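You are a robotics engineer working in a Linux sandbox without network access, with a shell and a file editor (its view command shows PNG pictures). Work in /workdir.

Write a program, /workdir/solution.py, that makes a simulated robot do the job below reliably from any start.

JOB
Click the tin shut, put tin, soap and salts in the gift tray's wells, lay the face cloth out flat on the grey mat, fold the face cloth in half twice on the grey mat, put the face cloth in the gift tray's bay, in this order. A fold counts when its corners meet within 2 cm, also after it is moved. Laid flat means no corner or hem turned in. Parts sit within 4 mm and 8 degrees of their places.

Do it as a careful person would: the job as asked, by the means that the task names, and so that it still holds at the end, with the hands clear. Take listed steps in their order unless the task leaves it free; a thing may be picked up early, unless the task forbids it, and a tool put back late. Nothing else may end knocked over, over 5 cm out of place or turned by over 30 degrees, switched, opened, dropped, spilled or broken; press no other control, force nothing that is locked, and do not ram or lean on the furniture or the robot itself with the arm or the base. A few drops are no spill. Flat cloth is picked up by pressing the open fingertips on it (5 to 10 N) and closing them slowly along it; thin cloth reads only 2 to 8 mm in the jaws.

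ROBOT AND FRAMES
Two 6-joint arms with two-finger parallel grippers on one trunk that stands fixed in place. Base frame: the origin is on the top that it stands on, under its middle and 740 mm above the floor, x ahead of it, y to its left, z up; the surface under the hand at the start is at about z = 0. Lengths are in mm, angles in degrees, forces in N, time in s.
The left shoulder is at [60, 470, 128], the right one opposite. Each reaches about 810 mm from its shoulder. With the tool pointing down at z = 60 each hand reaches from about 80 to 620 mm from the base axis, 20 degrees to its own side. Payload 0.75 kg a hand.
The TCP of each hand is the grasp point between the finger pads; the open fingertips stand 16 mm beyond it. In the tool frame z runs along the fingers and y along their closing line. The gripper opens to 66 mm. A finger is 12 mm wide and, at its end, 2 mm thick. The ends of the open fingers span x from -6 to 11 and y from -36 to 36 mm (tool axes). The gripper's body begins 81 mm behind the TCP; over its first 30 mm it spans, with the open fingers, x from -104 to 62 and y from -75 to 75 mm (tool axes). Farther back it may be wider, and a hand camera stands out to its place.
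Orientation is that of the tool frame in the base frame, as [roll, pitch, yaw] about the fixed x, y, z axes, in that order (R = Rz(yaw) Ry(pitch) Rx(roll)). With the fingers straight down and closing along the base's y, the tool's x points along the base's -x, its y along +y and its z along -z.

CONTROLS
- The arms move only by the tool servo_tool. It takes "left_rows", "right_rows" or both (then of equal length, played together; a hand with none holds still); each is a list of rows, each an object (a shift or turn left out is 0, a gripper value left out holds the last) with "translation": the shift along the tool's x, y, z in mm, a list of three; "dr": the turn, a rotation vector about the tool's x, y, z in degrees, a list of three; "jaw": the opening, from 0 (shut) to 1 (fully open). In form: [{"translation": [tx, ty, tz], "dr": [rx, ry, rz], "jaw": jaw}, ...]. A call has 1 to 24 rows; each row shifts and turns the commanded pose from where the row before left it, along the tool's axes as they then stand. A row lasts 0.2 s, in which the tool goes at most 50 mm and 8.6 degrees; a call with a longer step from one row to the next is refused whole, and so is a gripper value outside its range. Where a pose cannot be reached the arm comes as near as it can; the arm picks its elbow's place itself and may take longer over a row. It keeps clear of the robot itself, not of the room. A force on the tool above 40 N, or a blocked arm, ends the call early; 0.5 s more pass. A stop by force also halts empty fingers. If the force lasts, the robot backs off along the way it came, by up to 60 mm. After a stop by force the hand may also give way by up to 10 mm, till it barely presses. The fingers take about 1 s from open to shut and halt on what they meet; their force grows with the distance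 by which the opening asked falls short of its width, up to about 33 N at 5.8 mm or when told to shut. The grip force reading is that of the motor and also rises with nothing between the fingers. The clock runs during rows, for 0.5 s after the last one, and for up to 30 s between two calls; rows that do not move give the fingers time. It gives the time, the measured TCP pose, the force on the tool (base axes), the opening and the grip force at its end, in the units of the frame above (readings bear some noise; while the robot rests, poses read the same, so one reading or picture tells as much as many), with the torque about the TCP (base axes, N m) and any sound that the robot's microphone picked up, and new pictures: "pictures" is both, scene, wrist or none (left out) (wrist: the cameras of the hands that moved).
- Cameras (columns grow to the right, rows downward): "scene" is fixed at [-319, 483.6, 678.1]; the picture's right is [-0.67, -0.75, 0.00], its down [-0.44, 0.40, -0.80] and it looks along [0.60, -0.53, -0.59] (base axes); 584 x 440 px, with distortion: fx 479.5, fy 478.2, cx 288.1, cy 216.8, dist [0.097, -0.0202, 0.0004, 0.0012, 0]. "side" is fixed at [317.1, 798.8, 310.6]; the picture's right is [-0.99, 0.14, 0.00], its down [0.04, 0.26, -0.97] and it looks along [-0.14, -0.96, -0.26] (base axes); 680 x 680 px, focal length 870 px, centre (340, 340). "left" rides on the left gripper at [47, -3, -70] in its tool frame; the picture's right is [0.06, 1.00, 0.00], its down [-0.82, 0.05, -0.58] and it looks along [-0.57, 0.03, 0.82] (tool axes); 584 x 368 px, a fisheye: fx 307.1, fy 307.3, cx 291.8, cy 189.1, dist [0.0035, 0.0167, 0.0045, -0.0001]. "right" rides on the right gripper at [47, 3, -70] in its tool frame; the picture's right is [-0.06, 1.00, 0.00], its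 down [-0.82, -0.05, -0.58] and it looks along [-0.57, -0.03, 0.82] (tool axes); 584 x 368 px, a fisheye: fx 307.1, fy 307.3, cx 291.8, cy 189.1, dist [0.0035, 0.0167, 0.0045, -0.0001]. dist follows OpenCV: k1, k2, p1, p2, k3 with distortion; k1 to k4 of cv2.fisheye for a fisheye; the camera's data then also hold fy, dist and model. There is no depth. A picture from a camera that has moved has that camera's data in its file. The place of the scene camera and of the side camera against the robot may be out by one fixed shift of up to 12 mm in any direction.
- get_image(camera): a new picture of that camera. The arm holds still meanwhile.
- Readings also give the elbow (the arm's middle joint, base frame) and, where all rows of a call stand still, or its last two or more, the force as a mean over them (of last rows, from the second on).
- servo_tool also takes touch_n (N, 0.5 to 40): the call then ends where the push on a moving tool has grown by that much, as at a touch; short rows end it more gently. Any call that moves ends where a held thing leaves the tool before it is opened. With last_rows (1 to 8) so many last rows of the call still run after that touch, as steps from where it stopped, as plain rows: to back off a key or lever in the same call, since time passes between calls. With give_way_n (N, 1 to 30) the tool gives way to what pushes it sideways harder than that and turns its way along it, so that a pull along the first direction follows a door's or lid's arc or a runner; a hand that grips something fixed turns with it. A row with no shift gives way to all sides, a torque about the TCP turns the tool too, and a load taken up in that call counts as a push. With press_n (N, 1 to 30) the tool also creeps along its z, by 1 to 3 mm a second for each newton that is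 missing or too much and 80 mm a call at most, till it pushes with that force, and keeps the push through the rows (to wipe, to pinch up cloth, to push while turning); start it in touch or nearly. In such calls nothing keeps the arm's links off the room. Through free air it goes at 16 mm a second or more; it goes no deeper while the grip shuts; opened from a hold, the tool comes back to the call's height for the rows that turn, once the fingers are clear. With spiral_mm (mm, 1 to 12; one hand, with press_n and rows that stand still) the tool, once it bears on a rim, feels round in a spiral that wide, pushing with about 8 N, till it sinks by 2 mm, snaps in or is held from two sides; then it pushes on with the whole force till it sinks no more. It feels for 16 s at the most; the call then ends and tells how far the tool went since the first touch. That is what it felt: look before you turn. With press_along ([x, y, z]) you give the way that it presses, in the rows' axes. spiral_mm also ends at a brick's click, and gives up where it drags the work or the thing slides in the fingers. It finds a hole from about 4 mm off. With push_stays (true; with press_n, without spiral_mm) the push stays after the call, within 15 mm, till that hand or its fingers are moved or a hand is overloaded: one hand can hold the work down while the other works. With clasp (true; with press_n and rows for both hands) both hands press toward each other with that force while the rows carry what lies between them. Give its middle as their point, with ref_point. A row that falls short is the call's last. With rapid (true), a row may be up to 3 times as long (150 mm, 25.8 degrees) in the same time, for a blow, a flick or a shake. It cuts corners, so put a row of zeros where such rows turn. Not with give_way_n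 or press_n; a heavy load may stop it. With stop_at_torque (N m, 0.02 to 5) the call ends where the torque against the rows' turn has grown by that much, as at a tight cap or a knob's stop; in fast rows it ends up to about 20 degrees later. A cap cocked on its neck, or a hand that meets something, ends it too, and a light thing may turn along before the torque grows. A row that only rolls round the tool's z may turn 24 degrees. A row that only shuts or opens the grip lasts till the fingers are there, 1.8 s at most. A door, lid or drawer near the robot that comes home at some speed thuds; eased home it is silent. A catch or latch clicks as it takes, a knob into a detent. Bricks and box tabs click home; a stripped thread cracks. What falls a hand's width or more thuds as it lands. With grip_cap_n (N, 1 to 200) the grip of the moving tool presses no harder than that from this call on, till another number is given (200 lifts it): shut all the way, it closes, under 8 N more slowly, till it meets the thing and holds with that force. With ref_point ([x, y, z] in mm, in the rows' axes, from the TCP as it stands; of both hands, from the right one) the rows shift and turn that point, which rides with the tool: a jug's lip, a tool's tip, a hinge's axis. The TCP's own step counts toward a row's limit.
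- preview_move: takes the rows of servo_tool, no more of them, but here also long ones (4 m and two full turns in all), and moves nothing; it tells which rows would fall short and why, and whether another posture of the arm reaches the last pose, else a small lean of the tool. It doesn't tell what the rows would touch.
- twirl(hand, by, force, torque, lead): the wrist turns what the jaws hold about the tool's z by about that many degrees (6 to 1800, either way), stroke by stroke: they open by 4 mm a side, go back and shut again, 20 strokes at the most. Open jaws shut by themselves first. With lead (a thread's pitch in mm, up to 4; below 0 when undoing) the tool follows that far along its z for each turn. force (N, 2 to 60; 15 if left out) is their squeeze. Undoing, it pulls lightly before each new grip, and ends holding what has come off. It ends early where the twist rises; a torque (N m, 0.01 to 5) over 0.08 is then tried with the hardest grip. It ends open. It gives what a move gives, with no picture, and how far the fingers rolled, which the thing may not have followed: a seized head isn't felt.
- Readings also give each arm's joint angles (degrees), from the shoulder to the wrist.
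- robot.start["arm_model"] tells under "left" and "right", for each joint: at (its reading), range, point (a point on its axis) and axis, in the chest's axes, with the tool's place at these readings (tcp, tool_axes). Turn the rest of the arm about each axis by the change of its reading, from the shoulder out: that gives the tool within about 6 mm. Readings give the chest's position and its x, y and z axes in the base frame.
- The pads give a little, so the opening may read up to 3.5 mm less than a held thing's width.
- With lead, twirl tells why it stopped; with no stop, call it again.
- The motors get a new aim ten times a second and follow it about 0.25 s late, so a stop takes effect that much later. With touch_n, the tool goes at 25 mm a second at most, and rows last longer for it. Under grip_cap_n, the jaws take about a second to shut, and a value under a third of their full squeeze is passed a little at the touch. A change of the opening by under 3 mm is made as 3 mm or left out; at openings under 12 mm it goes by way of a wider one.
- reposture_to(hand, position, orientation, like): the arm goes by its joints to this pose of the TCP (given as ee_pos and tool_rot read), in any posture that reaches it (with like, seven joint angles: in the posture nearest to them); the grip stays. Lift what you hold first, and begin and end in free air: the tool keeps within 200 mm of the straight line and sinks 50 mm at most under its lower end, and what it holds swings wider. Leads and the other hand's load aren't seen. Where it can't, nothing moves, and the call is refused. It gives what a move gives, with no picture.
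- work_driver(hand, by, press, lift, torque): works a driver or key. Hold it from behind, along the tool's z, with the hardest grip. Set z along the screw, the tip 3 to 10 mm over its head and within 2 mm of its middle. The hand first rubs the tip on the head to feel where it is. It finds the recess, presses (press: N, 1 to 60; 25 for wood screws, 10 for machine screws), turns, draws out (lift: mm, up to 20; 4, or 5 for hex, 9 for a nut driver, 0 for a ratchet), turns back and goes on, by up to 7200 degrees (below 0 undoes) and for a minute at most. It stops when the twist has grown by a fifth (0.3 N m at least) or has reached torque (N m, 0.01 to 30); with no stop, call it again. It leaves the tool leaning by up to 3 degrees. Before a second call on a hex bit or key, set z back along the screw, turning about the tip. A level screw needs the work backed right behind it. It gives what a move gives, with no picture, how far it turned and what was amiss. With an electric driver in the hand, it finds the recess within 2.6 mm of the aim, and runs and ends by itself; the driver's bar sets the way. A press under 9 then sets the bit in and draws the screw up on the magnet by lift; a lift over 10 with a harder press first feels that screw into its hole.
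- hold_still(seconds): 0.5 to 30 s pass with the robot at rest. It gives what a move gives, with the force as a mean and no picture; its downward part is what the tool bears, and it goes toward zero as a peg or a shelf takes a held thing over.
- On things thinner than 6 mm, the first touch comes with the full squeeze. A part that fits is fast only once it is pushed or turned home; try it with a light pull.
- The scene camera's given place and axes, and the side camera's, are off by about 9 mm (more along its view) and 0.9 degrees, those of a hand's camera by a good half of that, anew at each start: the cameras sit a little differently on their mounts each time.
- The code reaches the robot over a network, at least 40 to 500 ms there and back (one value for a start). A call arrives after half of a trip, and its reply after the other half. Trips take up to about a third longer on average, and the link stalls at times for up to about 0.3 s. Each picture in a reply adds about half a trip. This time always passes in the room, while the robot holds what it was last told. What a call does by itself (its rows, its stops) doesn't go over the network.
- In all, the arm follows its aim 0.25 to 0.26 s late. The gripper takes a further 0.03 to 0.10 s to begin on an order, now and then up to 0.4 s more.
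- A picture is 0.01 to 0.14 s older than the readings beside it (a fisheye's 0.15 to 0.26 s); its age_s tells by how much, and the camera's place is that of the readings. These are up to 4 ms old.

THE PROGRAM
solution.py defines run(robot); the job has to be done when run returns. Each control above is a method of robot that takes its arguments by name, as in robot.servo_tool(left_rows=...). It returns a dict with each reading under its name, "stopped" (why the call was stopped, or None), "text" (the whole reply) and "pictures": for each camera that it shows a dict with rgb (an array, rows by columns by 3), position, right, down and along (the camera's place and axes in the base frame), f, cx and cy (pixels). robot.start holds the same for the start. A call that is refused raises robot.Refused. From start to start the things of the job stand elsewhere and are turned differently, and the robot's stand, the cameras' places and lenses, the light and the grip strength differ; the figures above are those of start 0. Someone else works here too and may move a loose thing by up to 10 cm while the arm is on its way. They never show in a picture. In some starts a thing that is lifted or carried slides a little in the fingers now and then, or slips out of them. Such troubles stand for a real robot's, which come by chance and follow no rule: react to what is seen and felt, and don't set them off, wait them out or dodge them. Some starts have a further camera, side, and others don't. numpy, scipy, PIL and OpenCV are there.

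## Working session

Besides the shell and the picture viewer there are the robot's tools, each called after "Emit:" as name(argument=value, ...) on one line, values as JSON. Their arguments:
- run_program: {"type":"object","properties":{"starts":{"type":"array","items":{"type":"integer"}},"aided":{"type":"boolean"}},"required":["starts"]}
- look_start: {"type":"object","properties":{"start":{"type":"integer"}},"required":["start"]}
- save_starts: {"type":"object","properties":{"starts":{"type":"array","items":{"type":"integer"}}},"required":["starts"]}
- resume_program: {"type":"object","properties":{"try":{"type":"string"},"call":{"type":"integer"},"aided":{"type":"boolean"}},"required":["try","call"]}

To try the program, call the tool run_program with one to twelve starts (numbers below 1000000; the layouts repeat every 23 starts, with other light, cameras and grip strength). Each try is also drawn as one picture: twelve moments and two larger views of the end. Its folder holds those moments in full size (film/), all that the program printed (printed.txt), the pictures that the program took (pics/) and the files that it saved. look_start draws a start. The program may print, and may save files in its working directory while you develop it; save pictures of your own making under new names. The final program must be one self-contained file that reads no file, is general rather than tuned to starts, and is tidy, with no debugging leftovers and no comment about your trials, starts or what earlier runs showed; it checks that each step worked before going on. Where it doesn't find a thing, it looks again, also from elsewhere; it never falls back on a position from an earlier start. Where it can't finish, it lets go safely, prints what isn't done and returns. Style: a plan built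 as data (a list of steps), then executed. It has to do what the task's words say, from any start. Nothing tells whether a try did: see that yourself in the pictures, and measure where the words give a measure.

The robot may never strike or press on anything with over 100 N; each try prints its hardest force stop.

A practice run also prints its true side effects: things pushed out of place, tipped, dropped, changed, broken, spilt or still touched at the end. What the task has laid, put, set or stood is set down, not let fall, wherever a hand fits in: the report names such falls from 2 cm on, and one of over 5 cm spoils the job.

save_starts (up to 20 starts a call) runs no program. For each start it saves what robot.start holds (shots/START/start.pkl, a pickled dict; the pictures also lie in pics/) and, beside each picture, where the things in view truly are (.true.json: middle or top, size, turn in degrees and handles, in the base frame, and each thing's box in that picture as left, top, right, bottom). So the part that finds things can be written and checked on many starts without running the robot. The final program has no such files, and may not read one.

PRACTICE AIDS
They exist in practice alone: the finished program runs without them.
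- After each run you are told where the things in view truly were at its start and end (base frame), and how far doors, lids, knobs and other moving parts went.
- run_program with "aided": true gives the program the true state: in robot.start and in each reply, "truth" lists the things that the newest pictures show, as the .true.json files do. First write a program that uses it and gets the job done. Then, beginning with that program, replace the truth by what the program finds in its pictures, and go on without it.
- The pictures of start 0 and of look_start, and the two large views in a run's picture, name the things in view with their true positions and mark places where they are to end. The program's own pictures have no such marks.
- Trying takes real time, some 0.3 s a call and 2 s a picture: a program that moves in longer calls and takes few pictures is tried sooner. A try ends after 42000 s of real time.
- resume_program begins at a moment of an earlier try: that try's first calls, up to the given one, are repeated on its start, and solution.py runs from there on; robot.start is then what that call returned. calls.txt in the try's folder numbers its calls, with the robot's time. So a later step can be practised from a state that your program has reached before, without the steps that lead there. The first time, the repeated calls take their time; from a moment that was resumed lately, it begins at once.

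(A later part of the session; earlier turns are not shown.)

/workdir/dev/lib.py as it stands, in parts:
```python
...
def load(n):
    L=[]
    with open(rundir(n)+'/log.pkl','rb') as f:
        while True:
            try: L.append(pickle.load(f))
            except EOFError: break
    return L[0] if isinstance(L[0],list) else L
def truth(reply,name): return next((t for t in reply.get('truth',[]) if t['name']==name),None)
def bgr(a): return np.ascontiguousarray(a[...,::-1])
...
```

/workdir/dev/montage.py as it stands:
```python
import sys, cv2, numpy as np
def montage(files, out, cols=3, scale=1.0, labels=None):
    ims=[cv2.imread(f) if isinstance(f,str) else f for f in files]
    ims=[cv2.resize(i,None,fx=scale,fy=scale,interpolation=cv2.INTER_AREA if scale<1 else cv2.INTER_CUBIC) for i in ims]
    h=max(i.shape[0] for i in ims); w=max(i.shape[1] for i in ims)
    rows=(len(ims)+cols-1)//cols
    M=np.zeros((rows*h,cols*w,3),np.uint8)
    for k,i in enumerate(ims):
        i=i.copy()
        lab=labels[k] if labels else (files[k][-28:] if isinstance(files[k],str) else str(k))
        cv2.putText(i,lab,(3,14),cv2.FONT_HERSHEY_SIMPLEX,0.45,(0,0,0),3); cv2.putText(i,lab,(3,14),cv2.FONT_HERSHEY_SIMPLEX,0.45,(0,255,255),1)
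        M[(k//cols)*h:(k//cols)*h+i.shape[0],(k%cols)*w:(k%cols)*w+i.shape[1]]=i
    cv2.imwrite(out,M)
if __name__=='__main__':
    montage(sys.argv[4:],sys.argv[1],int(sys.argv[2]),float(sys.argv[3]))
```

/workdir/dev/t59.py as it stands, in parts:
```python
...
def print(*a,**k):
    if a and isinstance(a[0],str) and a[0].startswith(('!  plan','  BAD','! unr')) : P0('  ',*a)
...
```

View /workdir/runs/066_start199/film.png

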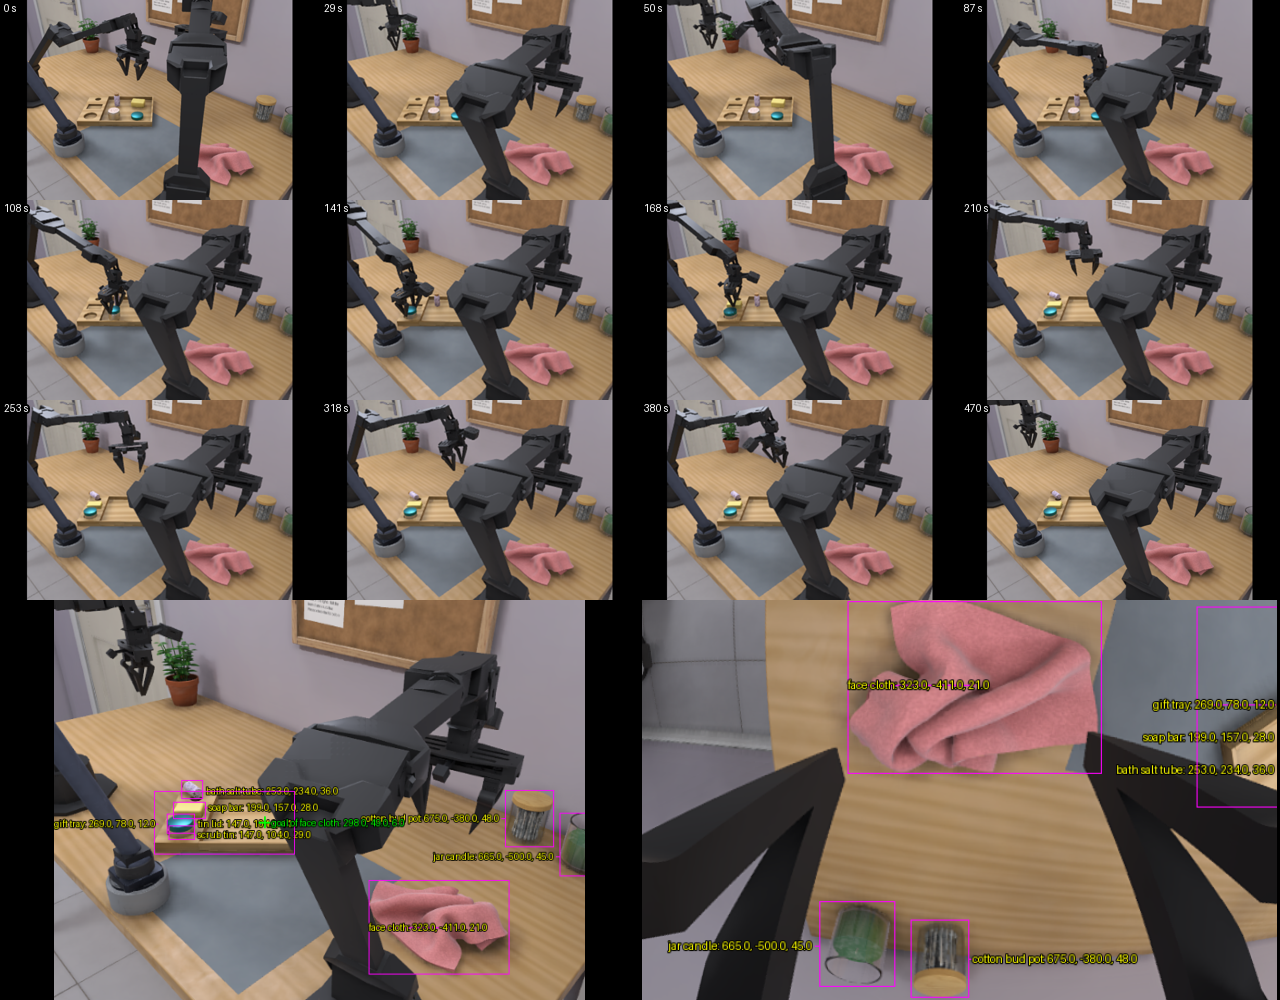

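```bash
cd /workdir; cat > /tmp/v.py <<'EOF'
exec(open('/workdir/dev/lib.py').read())
L=load('/workdir/runs/066_start199'); ims=[]; labs=[]
for k in (76,77,83,85,90,91):
    o=L[k]['out']; ims.append(bgr(o['pictures']['left']['rgb'])); labs.append(str(k)); t=truth(o,'bath salt tube'); print(k,t and {a:b for a,b in t.items() if a!='boxes'}, o['left_ee_pos'])
montage(ims,'/workdir/tmp/m1.png',3,1.0,labs)
EOF
python3 /tmp/v.py; grep -h -A12 'sits the soap' runs/06[456]_*/trace.txt runs/05[01]_*/trace.txt | grep -c .; for d in runs/0{42,50,51,65,66}_*; do sed -n '/sits the soap/,/sits the salts/p' $d/trace.txt | grep 'felt\|down \|in jaws\|sits the salts' | tr -s ' ' | sed 's/in jaws/j/' | tr '\n' '|' | cut -c1-250; echo; done
```

```text
76 {'name': 'bath salt tube', 'centre': [294.0, 124.0, 37.0], 'size': [25.0, 25.0, 62.0], 'yaw': 45.0, 'tilt': 0, 'foot_top_z': [6.0, 68.0]} [298.9, 124.7, 45.1]
77 {'name': 'bath salt tube', 'centre': [248.0, 208.0, 69.0], 'size': [25.0, 25.0, 62.0], 'yaw': 45.0, 'tilt': 0, 'foot_top_z': [38.0, 100.0]} [252.8, 209.5, 76.4]
83 {'name': 'bath salt tube', 'centre': [250.0, 212.0, 71.0], 'size': [25.0, 25.0, 62.0], 'yaw': 53.0, 'tilt': 17, 'foot_top_z': [37.0, 106.0]} [254.5, 209.1, 72.1]
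85 {'name': 'bath salt tube', 'centre': [242.0, 235.0, 36.0], 'size': [25.0, 25.0, 62.0], 'yaw': 13.0, 'tilt': 89, 'foot_top_z': [21.0, 51.0]} [234.3, 58.2, 162.0]
90 {'name': 'bath salt tube', 'centre': [242.0, 235.0, 36.0], 'size': [25.0, 25.0, 62.0], 'yaw': 13.0, 'tilt': 89, 'foot_top_z': [21.0, 51.0]} [253.9, 253.5, 127.1]
91 {'name': 'bath salt tube', 'centre': [242.0, 235.0, 36.0], 'size': [25.0, 25.0, 62.0], 'yaw': 13.0, 'tilt': 89, 'foot_top_z': [21.0, 51.0]} [251.3, 222.1, 111.2]
663

 j 0.96 [ 0.2 0.4 -3.5] 23.4| j 0.96 [-0.1 -0. 2.2] 23.4| felt [-0.6 -0.2 -5.5 -0.3 -0.3 -0. ] [ 1.6 -6. -1.1]| down [ -0.7 1.4 -18. 0.2 0. -0.2] [ 0.7 -0.4 3.2]|! sits the salts 0.93 [1.6 0.9 2.3] -0.0|

 j 0.96 [ 0.7 0. -2.4] 23.2| j 0.96 [-0. -0.1 1.7] 23.2| felt [ 0.7 -0. -6.1 0.2 -0. 0.1] [ 3.1 -4.3 -0.1]| down [ -0.4 0.5 -18.5 -0.1 -0. 0.1] [0.3 0.3 2.7]|! sits the salts 0.92 [-3. -1.4 4.8] 0.0|

 j 0.96 [ 0.9 -0. -3.2] 23.7| j 0.96 [-0.3 -0.1 2.5] 23.7| felt [ 0.9 -0.7 -4.3 0. -0. -0.2] [ 3.4 -6.3 -1.8]| down [ -0.1 -0. -17.9 0.1 -0.1 -0.1] [ 0. -1.2 3.3]|! sits the salts 0.94 [1.9 0.2 1.8] -0.0|

 j 0.97 [ 0.5 -0.1 -2.2] 23.6| j 0.98 [ 0.2 -0. 0.9] 23.6| felt [ 0.4 -0.3 -6.8 -0.1 -0.3 0.1] [ 2.1 -8.1 -2.1]| down [ 0.9 -0.1 -16.7 0. -0. -0.5] [ 0.6 -0.5 2.1]|! sits the salts 0.94 [ 1.3 -1.4 2.2] 0.0|

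 j 0.97 [ 1.4 0.1 -3.1] 23.5| j 0.97 [-0.1 -0. 2.3] 23.5| felt [-0. -0.1 -4.9 -0. 0.1 -0.1] [ 4.1 -8.7 -1.4]| down [ -0.1 0. -17.1 -0.1 0.1 0.1] [ 1. -1.4 3.3]|! sits the salts 0.93 [ 2.6 -2.2 6.1] 0.0|

 j 0.96 [ 0.4 -0.2 -3.2] 23.7| j 0.96 [ 0.1 -0.1 1.8] 23.7| felt [ 0.1 0.3 -7.7 -0. -0.2 -0.2] [ 4.2 -7.1 -1.3]| down [ 0.4 0.6 -16.8 -0.1 0.1 0.1] [ 0.9 -0.2 2.2]|! sits the salts 0.94 [2.5 2.6 6.2] -0.0|

 j 0.96 [ 1. 0.1 -3.3] 23.5| j 0.96 [ 0. -0.1 1.7] 23.5| felt [ 0.2 -1.4 -4.1 0. 0.2 -0.4] [ 4.3 -7.2 -0.8]| down [ 0.4 0.1 -17. 0.1 0.1 0.1] [-0.3 1.5 1.8]|! sits the salts 0.92 [-1.8 -1.1 3.1] 0.0|

 j 0.94 [ 1. -0. -3.] 23.5| j 0.91 [-0.2 0.1 3. ] 23.3| felt [ 0.9 0. -5.7 -0.2 0. -0.2] [ 7.3 -7. -0.6]| down [ 1. -0.8 -16.1 -0.1 0. -0.1] [ 1. -0.5 3.7]|! sits the salts 0.89 [-1.6 -0.1 3.1] 0.0|

 j 0.96 [ 0.7 0. -2.6] 23.7| j 0.95 [-0. 0. 2.3] 23.7| felt [-0.1 -1.7 -4.3 0. 0.2 0.2] [ 4.1 -5.4 -1. ]| down [ -0.6 0.3 -18.3 -0. 0.1 0.1] [ 0.6 -1.2 2.6]|! sits the salts 0.93 [-1.8 -1.5 3.6] 0.0|

 j 0.96 [ 0.6 -0.3 -1.5] 23.3| j 0.96 [0.2 0.3 6.6] 23.3| j 0.96 [-0. -0. -0.9] 23.3| j 0.88 [ 1.2 -0. -3.3] 23.5| j 0.95 [-0.5 0.1 3. ] 23.5| felt [ 0.5 0.2 -4.3 -0.1 0.2 -0.4] [ 5.3 -3.7 -0.3]| down [ -0.2 -0.7 -18.1 0. -0.2 -0.1] [ 0.6 -1.9 4.1]|!

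 j 0.95 [ 1. -0.2 -3.4] 23.4| j 0.96 [ 0.1 -0.1 1.7] 23.4| felt [-0.2 -0.9 -3.3 -0.1 -0.1 -0.1] [-1.5 -6.3 -1.1]| down [ 0.1 0.4 -18.6 0. -0. 0.2] [ 1. -0.6 3.8]|! sits the salts 0.93 [ 2.4 -0.8 3.8] 0.0|

 j 0.96 [ 0.7 0. -3.1] 23.7| j 0.97 [ 0.1 -0.1 1.2] 23.7| felt [ 0.4 -1.2 -4.2 -0.3 0. -0.1] [ 0.8 -4.8 -0.9]| down [ -0.3 0.2 -18.2 -0. -0. -0.4] [ 0. -1.6 2.8]|! sits the salts 0.94 [ 1.6 -1.2 2.6] 0.0|

 j 0.97 [ 0.5 -0.2 -2.6] 23.4| j 0.96 [ 0. -0. 1.4] 23.4| felt [-0.4 -1.1 -5.6 0.2 0.1 0.3] [ 6.3 -8.3 -0.4]| down [ 0.2 -0.5 -17.1 -0.4 0.1 0.1] [ 0.4 -1. 3.5]|! sits the salts 0.93 [-0.3 -0.5 -0.3] -0.0|


 j 0.96 [ 0.7 0. -4.6] 23.2| j 0.97 [ 0.1 -0.1 2. ] 23.2| felt [ 0.3 0.1 -4.9 0.2 -0.3 -0. ] [ 2.3 -7.8 0.3]| down [ 0.4 0.8 -17. -0.1 0.1 -0. ] [ 0.1 -0.3 2.7]|! sits the salts 0.95 [ 2.1 -2.4 6.1] 0.0|

 j 0.94 [ 0.5 0.1 -3.4] 23.4| j 0.62 [ 0.4 -0.2 0.6] 23.4| felt [-0.2 -0.7 -5.5 -0.1 0.1 -0.1] [ 4.3 -6.4 -0.9]| down [ 0.3 -1.4 -16.4 0.3 0.1 -0.1] [ 0.3 -1.4 3.7]|! sits the salts 0.92 [0.8 0.7 0.9] -0.0|

 j 0.94 [ 0.6 0.2 -3. ] 23.5| j 0.92 [-0.2 0. 2.7] 23.5| j 0.96 [ 0.1 0. -1.8] 23.5| j 0.96 [ 0.9 0.1 -3.5] 23.7| j 0.91 [-0.4 0. 2.6] 23.7| felt [ 0.8 -1.5 -2.7 -0.2 -0. -0.5] [ 4.3 -2.9 -2. ]| down [ 0.2 0.8 -17.7 -0.2 0.3 -0.2] [ 1.5 -0.7 3.5]|! s

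 j 0.96 [ 0.5 -0.1 -1.4] 23.4| j 0.94 [-0.2 -0. 1.8] 23.4| felt [ 0.9 -1.6 -4. -0.2 0.1 0. ] [ 4.9 -4.1 -0.6]| down [ -0.4 -0.1 -17.9 -0.2 0.1 0.1] [ 2. -2.6 3.1]|! sits the salts 0.93 [-0.9 -0.2 -0.1] -0.0|

 j 0.97 [ 0.9 -0. -3.4] 23.3| j 0.97 [-0.5 0. 2.8] 23.3| felt [-0.1 -0.6 -4. 0. 0. -0. ] [ 5.2 -5. -1.2]| down [ -0.2 0.2 -18.2 -0. 0.2 -0.2] [ 0.6 -0.4 3. ]|! sits the salts 0.94 [-1.6 1.7 2.9] -0.0|

 j 0.96 [ 1.5 0.3 -3.9] 23.4| j 0.97 [ 0.1 -0. 1.7] 23.4| felt [ 1. -2. -3.9 0.2 -0. 0.1] [ 1.7 -4. -0.7]| down [ -0.6 1.1 -19.1 0.2 -0. -0.2] [ 0.5 -1.2 3.6]|! sits the salts 0.95 [ 1.9 -1.3 2.3] 0.0|

 j 0.97 [ 0.6 0.2 -3.3] 23.5| j 0.97 [0.1 0. 1.3] 23.5| felt [-1.2 -0.6 -5.7 -0.1 -0.4 0.2] [ 5.1 -5.9 -0.2]| down [ -0.5 -0.5 -16.5 -0. 0.1 -0.3] [ 0.1 -0.9 2.8]|! sits the salts 0.94 [-0.7 -1.7 2.3] -0.0|

 j 0.95 [ 0.7 -0.1 -3.5] 23.2| j 0.95 [-0. -0.1 2.3] 23.2| felt [-0.5 1.1 -3.9 -0.1 0.2 -0.1] [ 3.4 -5.9 -0.3]| down [ 0. -0.1 -18.6 0.2 0.1 0. ] [ 0.7 -1. 3.1]|! sits the salts 0.93 [2.3 1.6 4.6] 0.0|


 j 0.95 [ 1.5 0.2 -4.5] 23.3| j 0.95 [-0.1 -0.1 3.1] 23.3| felt [-0.5 0.2 -7.2 -0. 0.1 0. ] [ 4.6 -8.6 -1.1]| down [ -0.4 0.2 -16.1 -0.3 0. 0. ] [-1.8 1.2 1.9]|! sits the salts 0.93 [-2.2 -1.6 4.2] 0.0|

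 j 0.96 [ 0.4 -0.2 -3. ] 23.5| j 0.96 [ 0. -0. 1.4] 23.5| felt [-0.2 -0.6 -6.2 -0.1 0.2 0.1] [ 4.7 -5.2 -0.7]| down [ -0.9 -0.5 -17.7 -0.3 0.4 -0.2] [ 1.1 -1.1 3.8]|! sits the salts 0.93 [-1.6 -1.4 3.3] 0.0|

 j 0.96 [ 0.8 0.1 -4. ] 23.5| j 0.97 [ 0.1 -0. 2.1] 23.5| felt [ 0.2 -1.2 -5.2 -0.2 -0.3 -0. ] [ 1.6 -5.5 -0.7]| down [ 0.9 0.7 -17.5 0.3 0.2 0. ] [ 1.3 -0.1 2.9]|! sits the salts 0.94 [ 1.7 -1.8 2.8] 0.0|

 j 0.88 [ 0.7 0.1 -3.9] 23.5| j 0.96 [-0.2 0.1 2.4] 23.5| felt [-0.1 -0.4 -5. -0.4 0. -0.1] [ 4.9 -7.1 -0.7]| down [ 0.2 -0.4 -17.2 0.1 0.1 -0.2] [ 0.4 -0.6 3. ]|! sits the salts 0.94 [1.7 2.1 4. ] 0.0|

 j 0.95 [ 0.2 0.1 -2.2] 23.4| j 0.96 [ 0.3 -0.1 1.4] 23.4| felt [ 0.2 -1. -6.8 0.1 0. 0.2] [ 2.3 -7.6 0.4]| down [ 0.6 -0. -17. -0. -0.1 -0.3] [-0.7 -2.4 2.7]|! sits the salts 0.93 [ 1.9 -1.2 3.4] 0.0|

 j 0.95 [ 0.4 -0.4 -3.1] 23.8| j 0.97 [0.2 0.4 4.2] 23.5| felt [ 0.8 -1.3 -4.1 0.2 0.1 -0.1] [ 2.1 -6. -0.4]| down [ -0.6 0.4 -18. 0.4 -0.1 0.2] [ 1.4 -0.6 3.7]|! sits the salts 0.94 [1.9 0.5 1.7] -0.0|

 j 0.96 [ 0.9 0.1 -4.5] 23.2| j 0.97 [ 0. -0. 2.1] 23.2| felt [ 0.3 -0.3 -6.9 0.2 -0.1 0.2] [ 2.2 -8.2 -1.2]| down [ -0.1 1.1 -16.4 0.1 -0.1 0.1] [0.3 0.5 2.4]|! sits the salts 0.95 [ 2.5 -2.4 6.1] 0.0|

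 j 0.42 [ 0.9 -0.2 -5.2] 23.6| j 0.62 [ 0.6 -0.3 -4.1] 23.6| j 0.83 [-0.1 -0.1 2. ] 23.6| felt [ 1.8 0.9 -4.4 -0.3 -0.1 -0.1] [-0.5 -5.5 -0.7]| down [ -0.5 0.1 -18.6 0.3 0. 0.1] [ 0. -1. 3.7]|! sits the salts 0.92 [ 1.9 -0.4 2.7] -0.0|

 j 0.92 [ 0.9 0.1 -3.9] 23.4| j 0.96 [-0.2 -0. 2.3] 23.4| felt [-0.2 -0. -4.7 -0.2 -0. 0.3] [ 3.6 -6.5 -1.3]| down [ -0.7 -0.6 -17.3 0.2 -0.2 -0. ] [ 0.8 -1.4 3.7]|! sits the salts 0.92 [1.6 1.2 2.4] -0.0|

 j 0.96 [ 0.8 0.2 -3.4] 23.5| j 0.97 [ 0. -0. 1.1] 23.4| felt [-0.3 -0.3 -3.7 -0.1 -0. 0.1] [ 6.6 -2.6 -1.2]| down [ 0.3 -0.1 -17.8 0.2 0.1 -0.1] [ 0.3 -0.2 8.8]|! sits the salts 0.95 [-2.4 1.4 3.8] -0.0|

 j 0.93 [ 0.8 -0.4 -2.7] 23.8| j 0.87 [0. 0. 1.8] 23.8| felt [ 0.5 -0.3 -6.7 -0.1 -0.1 -0.3] [ 6.1 -7.1 -1.4]| down [ 0.3 -0.1 -16.1 -0. -0.1 -0.2] [0.2 0.6 3. ]|! sits the salts 0.93 [-1.2 -1.5 2.1] 0.0|

 j 0.95 [ 0.7 -0. -2.8] 23.5| j 0.96 [-0.1 0. 1.4] 23.5| felt [ 0.5 0.6 -5.7 -0.1 -0.2 0.1] [ 2.7 -8.8 -1.4]| down [ 0.6 0.1 -17.3 -0.1 -0. 0.1] [ 0.7 -0.9 2.8]|! sits the salts 0.95 [ 2. -1.9 4.1] 0.0|

 j 0.96 [ 0.2 0.2 -2.8] 23.4| j 0.97 [ 0.3 -0.1 0.8] 23.4| felt [-0.2 -0.2 -5.5 -0.3 -0.2 -0. ] [ 1.9 -4.5 -1.1]| down [ -0.5 -0.7 -17.8 -0.3 -0.1 -0.3] [ 0.2 0.9 10.8]|! sits the salts 0.94 [ 1. -0.5 0.5] 0.0|


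 j 0.96 [ 0.3 0.1 -3.2] 23.4| j 0.96 [-0. -0. 2.1] 23.4| felt [-0.8 -0.6 -7.4 -0.3 -0.3 0.1] [ 6.4 -8.6 -1.5]| down [ -0.3 -0.1 -16. 0.1 0. -0.3] [0.6 0.2 2.6]|! sits the salts 0.93 [-1.2 -1.6 2.7] 0.0|

 j 0.97 [ 0.6 -0.1 -1.9] 23.6| j 0.97 [-0.2 -0. 1.9] 23.6| felt [-0.4 -0.9 -6.4 -0.2 -0.2 0. ] [ 5.2 -6.3 -0.5]| down [ -0. -0.7 -16.9 0. 0.1 -0. ] [ 0.7 -0.7 2.6]|! sits the salts 0.94 [-0.4 -0.3 0. ] -0.0|

 j 0.96 [ 1.7 -0. -3.7] 23.4| j 0.96 [ 0.1 -0. 2. ] 23.4| felt [-0.7 -0.5 -4.1 -0. -0.2 0. ] [ 3.5 -6.4 -0.1]| down [ 0.3 -0.2 -18.2 0.2 0.1 -0.1] [ 0.7 -1.4 3.6]|! sits the salts 0.93 [2.6 0.8 3.8] -0.0|

 j 0.94 [ 0.7 0.4 -1.8] 23.6| j 0.94 [ 0.2 -0.1 0.9] 23.6| felt [-0.1 -0.2 -5.2 0.1 -0.3 -0.2] [ 2. -7.6 -0.4]| down [ 1.7 0.4 -17.7 0.1 0.2 -0.2] [ 0.3 -1.6 3.6]|! sits the salts 0.94 [ 1.3 -1.5 2.7] -0.0|

 j 0.94 [ 0.5 -0.4 -4. ] 23.5| j 0.95 [-0.1 0.5 7.3] 23.5| felt [-0.4 -0.2 -6.9 -0.1 0.1 -0.2] [ 4.1 -6.2 -1.3]| down [ 0.8 0. -17.4 -0.2 -0.2 0.2] [ 0.8 -0.2 3.8]|! sits the salts 0.91 [2.5 1.8 5.7] -0.0|

 j 0.95 [ 0.9 0.1 -3.7] 23.4| j 0.93 [-0.2 0. 2.8] 23.4| felt [-0.2 -0.3 -3.8 -0. 0.1 -0.2] [ 7.2 -5. -0.4]| down [ 0.9 -0.5 -17.2 0. 0.1 -0.1] [ 1.8 -1.1 4.5]|! sits the salts 0.92 [-3. 0.6 5.3] -0.0|

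 j 0.97 [ 0.2 0.1 -1.3] 23.4| j 0.97 [-0.2 0.2 1.9] 23.3| felt [ 1. -0.3 -3.3 0.2 0.1 -0.3] [ 5.6 -4.2 0.5]| down [ 0.3 0.3 -19.1 -0.1 -0.1 -0. ] [2.2 0.4 3.6]|! sits the salts 0.92 [-2.3 1.4 3.3] 0.0|

 j 0.95 [ 0.6 -0.3 -3.5] 23.4| j 0.95 [ 0. -0. 1.5] 23.4| felt [-0.3 0.1 -5.8 -0. -0.2 0.2] [ 3.9 -6.9 -1.3]| down [ -0.3 -0.2 -16.7 0.1 -0. -0.3] [ 1.2 -0.6 2.8]|! sits the salts 0.94 [ 2. -0.7 2.1] 0.0|

 j 0.96 [ 0. -0.1 -3.6] 23.5| j 0.97 [-0. -0. 2.3] 23.5| felt [ 0.3 0.2 -6. 0.1 -0. 0.1] [ 2.3 -8.8 -0.4]| down [ 0.2 -0.5 -16.4 0.2 -0. -0. ] [ 0.6 -2.5 3.2]|! sits the salts 0.94 [ 1.4 -1.2 2.1] -0.0|

 j 0.95 [ 0.9 -0. -3.3] 23.5| j 0.97 [ 0.1 -0. 1.1] 23.5| felt [-0. 0.3 -4.3 0.4 -0.1 -0.5] [-0.3 -5.4 0.7]| down [ 0.3 0.1 -17.9 0.1 0.1 0.2] [1.4 0.4 6.6]|! sits the salts 0.93 [ 1.6 -1.1 1.2] 0.0|

 j 0.93 [ 0.9 0.2 -3.5] 23.5| j 0.96 [-0. -0. 2.4] 23.5| felt [-0.5 -0.1 -3.6 0. -0. 0.3] [ 4.5 -2. 0. ]| down [ -0.1 0. -18.1 0.1 0.1 -0.1] [ 1. -0.8 2.5]|! sits the salts 0.93 [-2.6 2.1 6.4] 0.0|

 j 0.97 [ 0.8 -0. -3.6] 23.5| j 0.97 [-0.2 0. 1.8] 23.5| felt [-0.5 -1.4 -4.3 0.1 0.1 -0.2] [ 2.7 -5.9 -0.3]| down [ -0.8 0.7 -18.5 0.1 -0. -0.1] [ 0.6 -1.4 3. ]|! sits the salts 0.94 [1.9 1.1 3. ] -0.0|

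 j 0.93 [ 0.7 0.2 -3. ] 23.4| j 0.95 [ 0.2 -0.1 2.6] 23.4| felt [-0.5 0.1 -4.7 0.5 0.2 -0.2] [ 2.7 -6.6 0.2]| down [ -0.2 -0. -17.4 -0.1 0.3 -0.2] [ 2.2 -3.2 3.3]|! sits the salts 0.91 [1.9 0.6 2.5] 0.0|

 j 0.95 [ 0.5 0.2 -3.5] 23.5| j 0.94 [-0.2 -0.1 2.3] 23.5| felt [-0.7 0.2 -7.8 0.1 -0.2 0. ] [ 1.9 -9.7 -2.5]| down [ -0. -0.4 -15.4 0.1 0.2 -0. ] [ 0.2 -0.5 2.6]| j 0.95 [ 0. 0. -0.1] 23.5| felt [-0.6 0.2 -6.2 0.3 0. 0.2] [ 2.6 -7.9 -1.4]| down [ -0

 j 0.93 [ 0.6 -0.5 -3.6] 23.4| j 0.93 [ 0. -0.1 1.7] 23.4| felt [ 0.4 1.4 -6.7 0.2 0. 0.3] [ 3.5 -9.2 -1.8]| down [ 0.8 -0.8 -15.8 0.2 0.2 -0.5] [-0.3 -0.8 2.9]|! sits the salts 0.93 [ 2.5 -2. 5.9] -0.0|

 j 0.97 [ 0.4 0.1 -1.8] 23.4| j 0.96 [ 0.1 -0. 1. ] 23.4| felt [-0.6 -0.5 -7. 0.1 -0. 0.2] [ 4.9 -6.5 -1.8]| down [ -0.2 0.2 -17.3 0.1 0.1 -0.1] [ 0.8 -0.5 2.9]|! sits the salts 0.93 [1.2 1.8 2.8] -0.0|

 j 0.96 [ 0.7 0.2 -3.3] 23.6| j 0.96 [-0.1 0. 1.8] 23.6| felt [-1. -0.6 -5.5 -0.1 0.1 0. ] [ 6.8 -5. -1.4]| down [ -0.2 -0.5 -17.9 -0.1 0.1 -0. ] [-0.3 -0.7 3.1]|! sits the salts 0.94 [-2.7 0.3 3.9] 0.0|

 j 0.94 [ 0.3 -0.3 -1.5] 23.6| j 0.90 [-0.2 0.1 1.8] 23.6| felt [ 0.4 -3.8 -2.1 -0.1 0.2 0.1] [ 4.4 -4.6 -0.8]| j 0.90 [ 0. -0. -0.7] 23.6| felt [-0.7 -0.9 -1.7 -0. 0.2 0. ] [ 3.3 -2.8 -0.7]| j 0.90 [-0. 0. 0.] 23.6| felt [ 1.3 -0.5 -4.9 -0. 0.1 0.1]

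 j 0.97 [ 0.5 -0.3 -2.4] 23.4| j 0.96 [-0.4 0. 2. ] 23.4| felt [-0.4 0.8 -5.5 -0.1 -0.2 -0.1] [ 5.4 -4.9 -0.7]| down [ -0.2 0.3 -16.4 0.2 0.6 -0.2] [ 4.5 -1.1 3.6]|! sits the salts 0.93 [-1.4 1.3 2. ] 0.0|

 j 0.95 [ 0.5 0.1 -3. ] 23.8| j 0.96 [ 0. -0.1 2. ] 23.8| felt [ 1.9 -3. -2.7 -0.3 0.4 -0.6] [ 4.8 -6.8 1.5]| down [ -1.3 0.2 -12.4 0.3 0.1 -0.2] [-5.4 6.5 20.4]| j 0.16 [-1.7 0.5 0.4] 23.8| j 0.57 [ 11. 0.3 -15. ] 0.0| j 0.63 [ 0.7 -0.9 -10.5] 0.0| 

 j 0.93 [ 0.6 0.2 -3. ] 23.4| j 0.96 [-0. 0. 2.] 23.4| felt [-0.8 -1.7 -4.6 0. 0.2 -0.1] [ 3.8 -5.4 -1.2]| down [ -0.7 -0. -18.2 0.1 0.2 -0.1] [0.4 0.2 2.8]|! sits the salts 0.91 [-1.9 -2.5 6.5] 0.0|

 j 0.96 [ 0.6 0.4 -4.1] 23.5| j 0.94 [ 0.4 -0.5 15.8] 23.5| felt [ 0.3 -1.2 -3.9 -0.1 0.1 -0.2] [ 3.3 -6.7 -0.9]| down [ 0.4 -0.5 -18.9 -0.1 -0.1 -0.1] [-0.5 0. 3.5]|! sits the salts 0.92 [2.2 1.3 4. ] 0.0|
```

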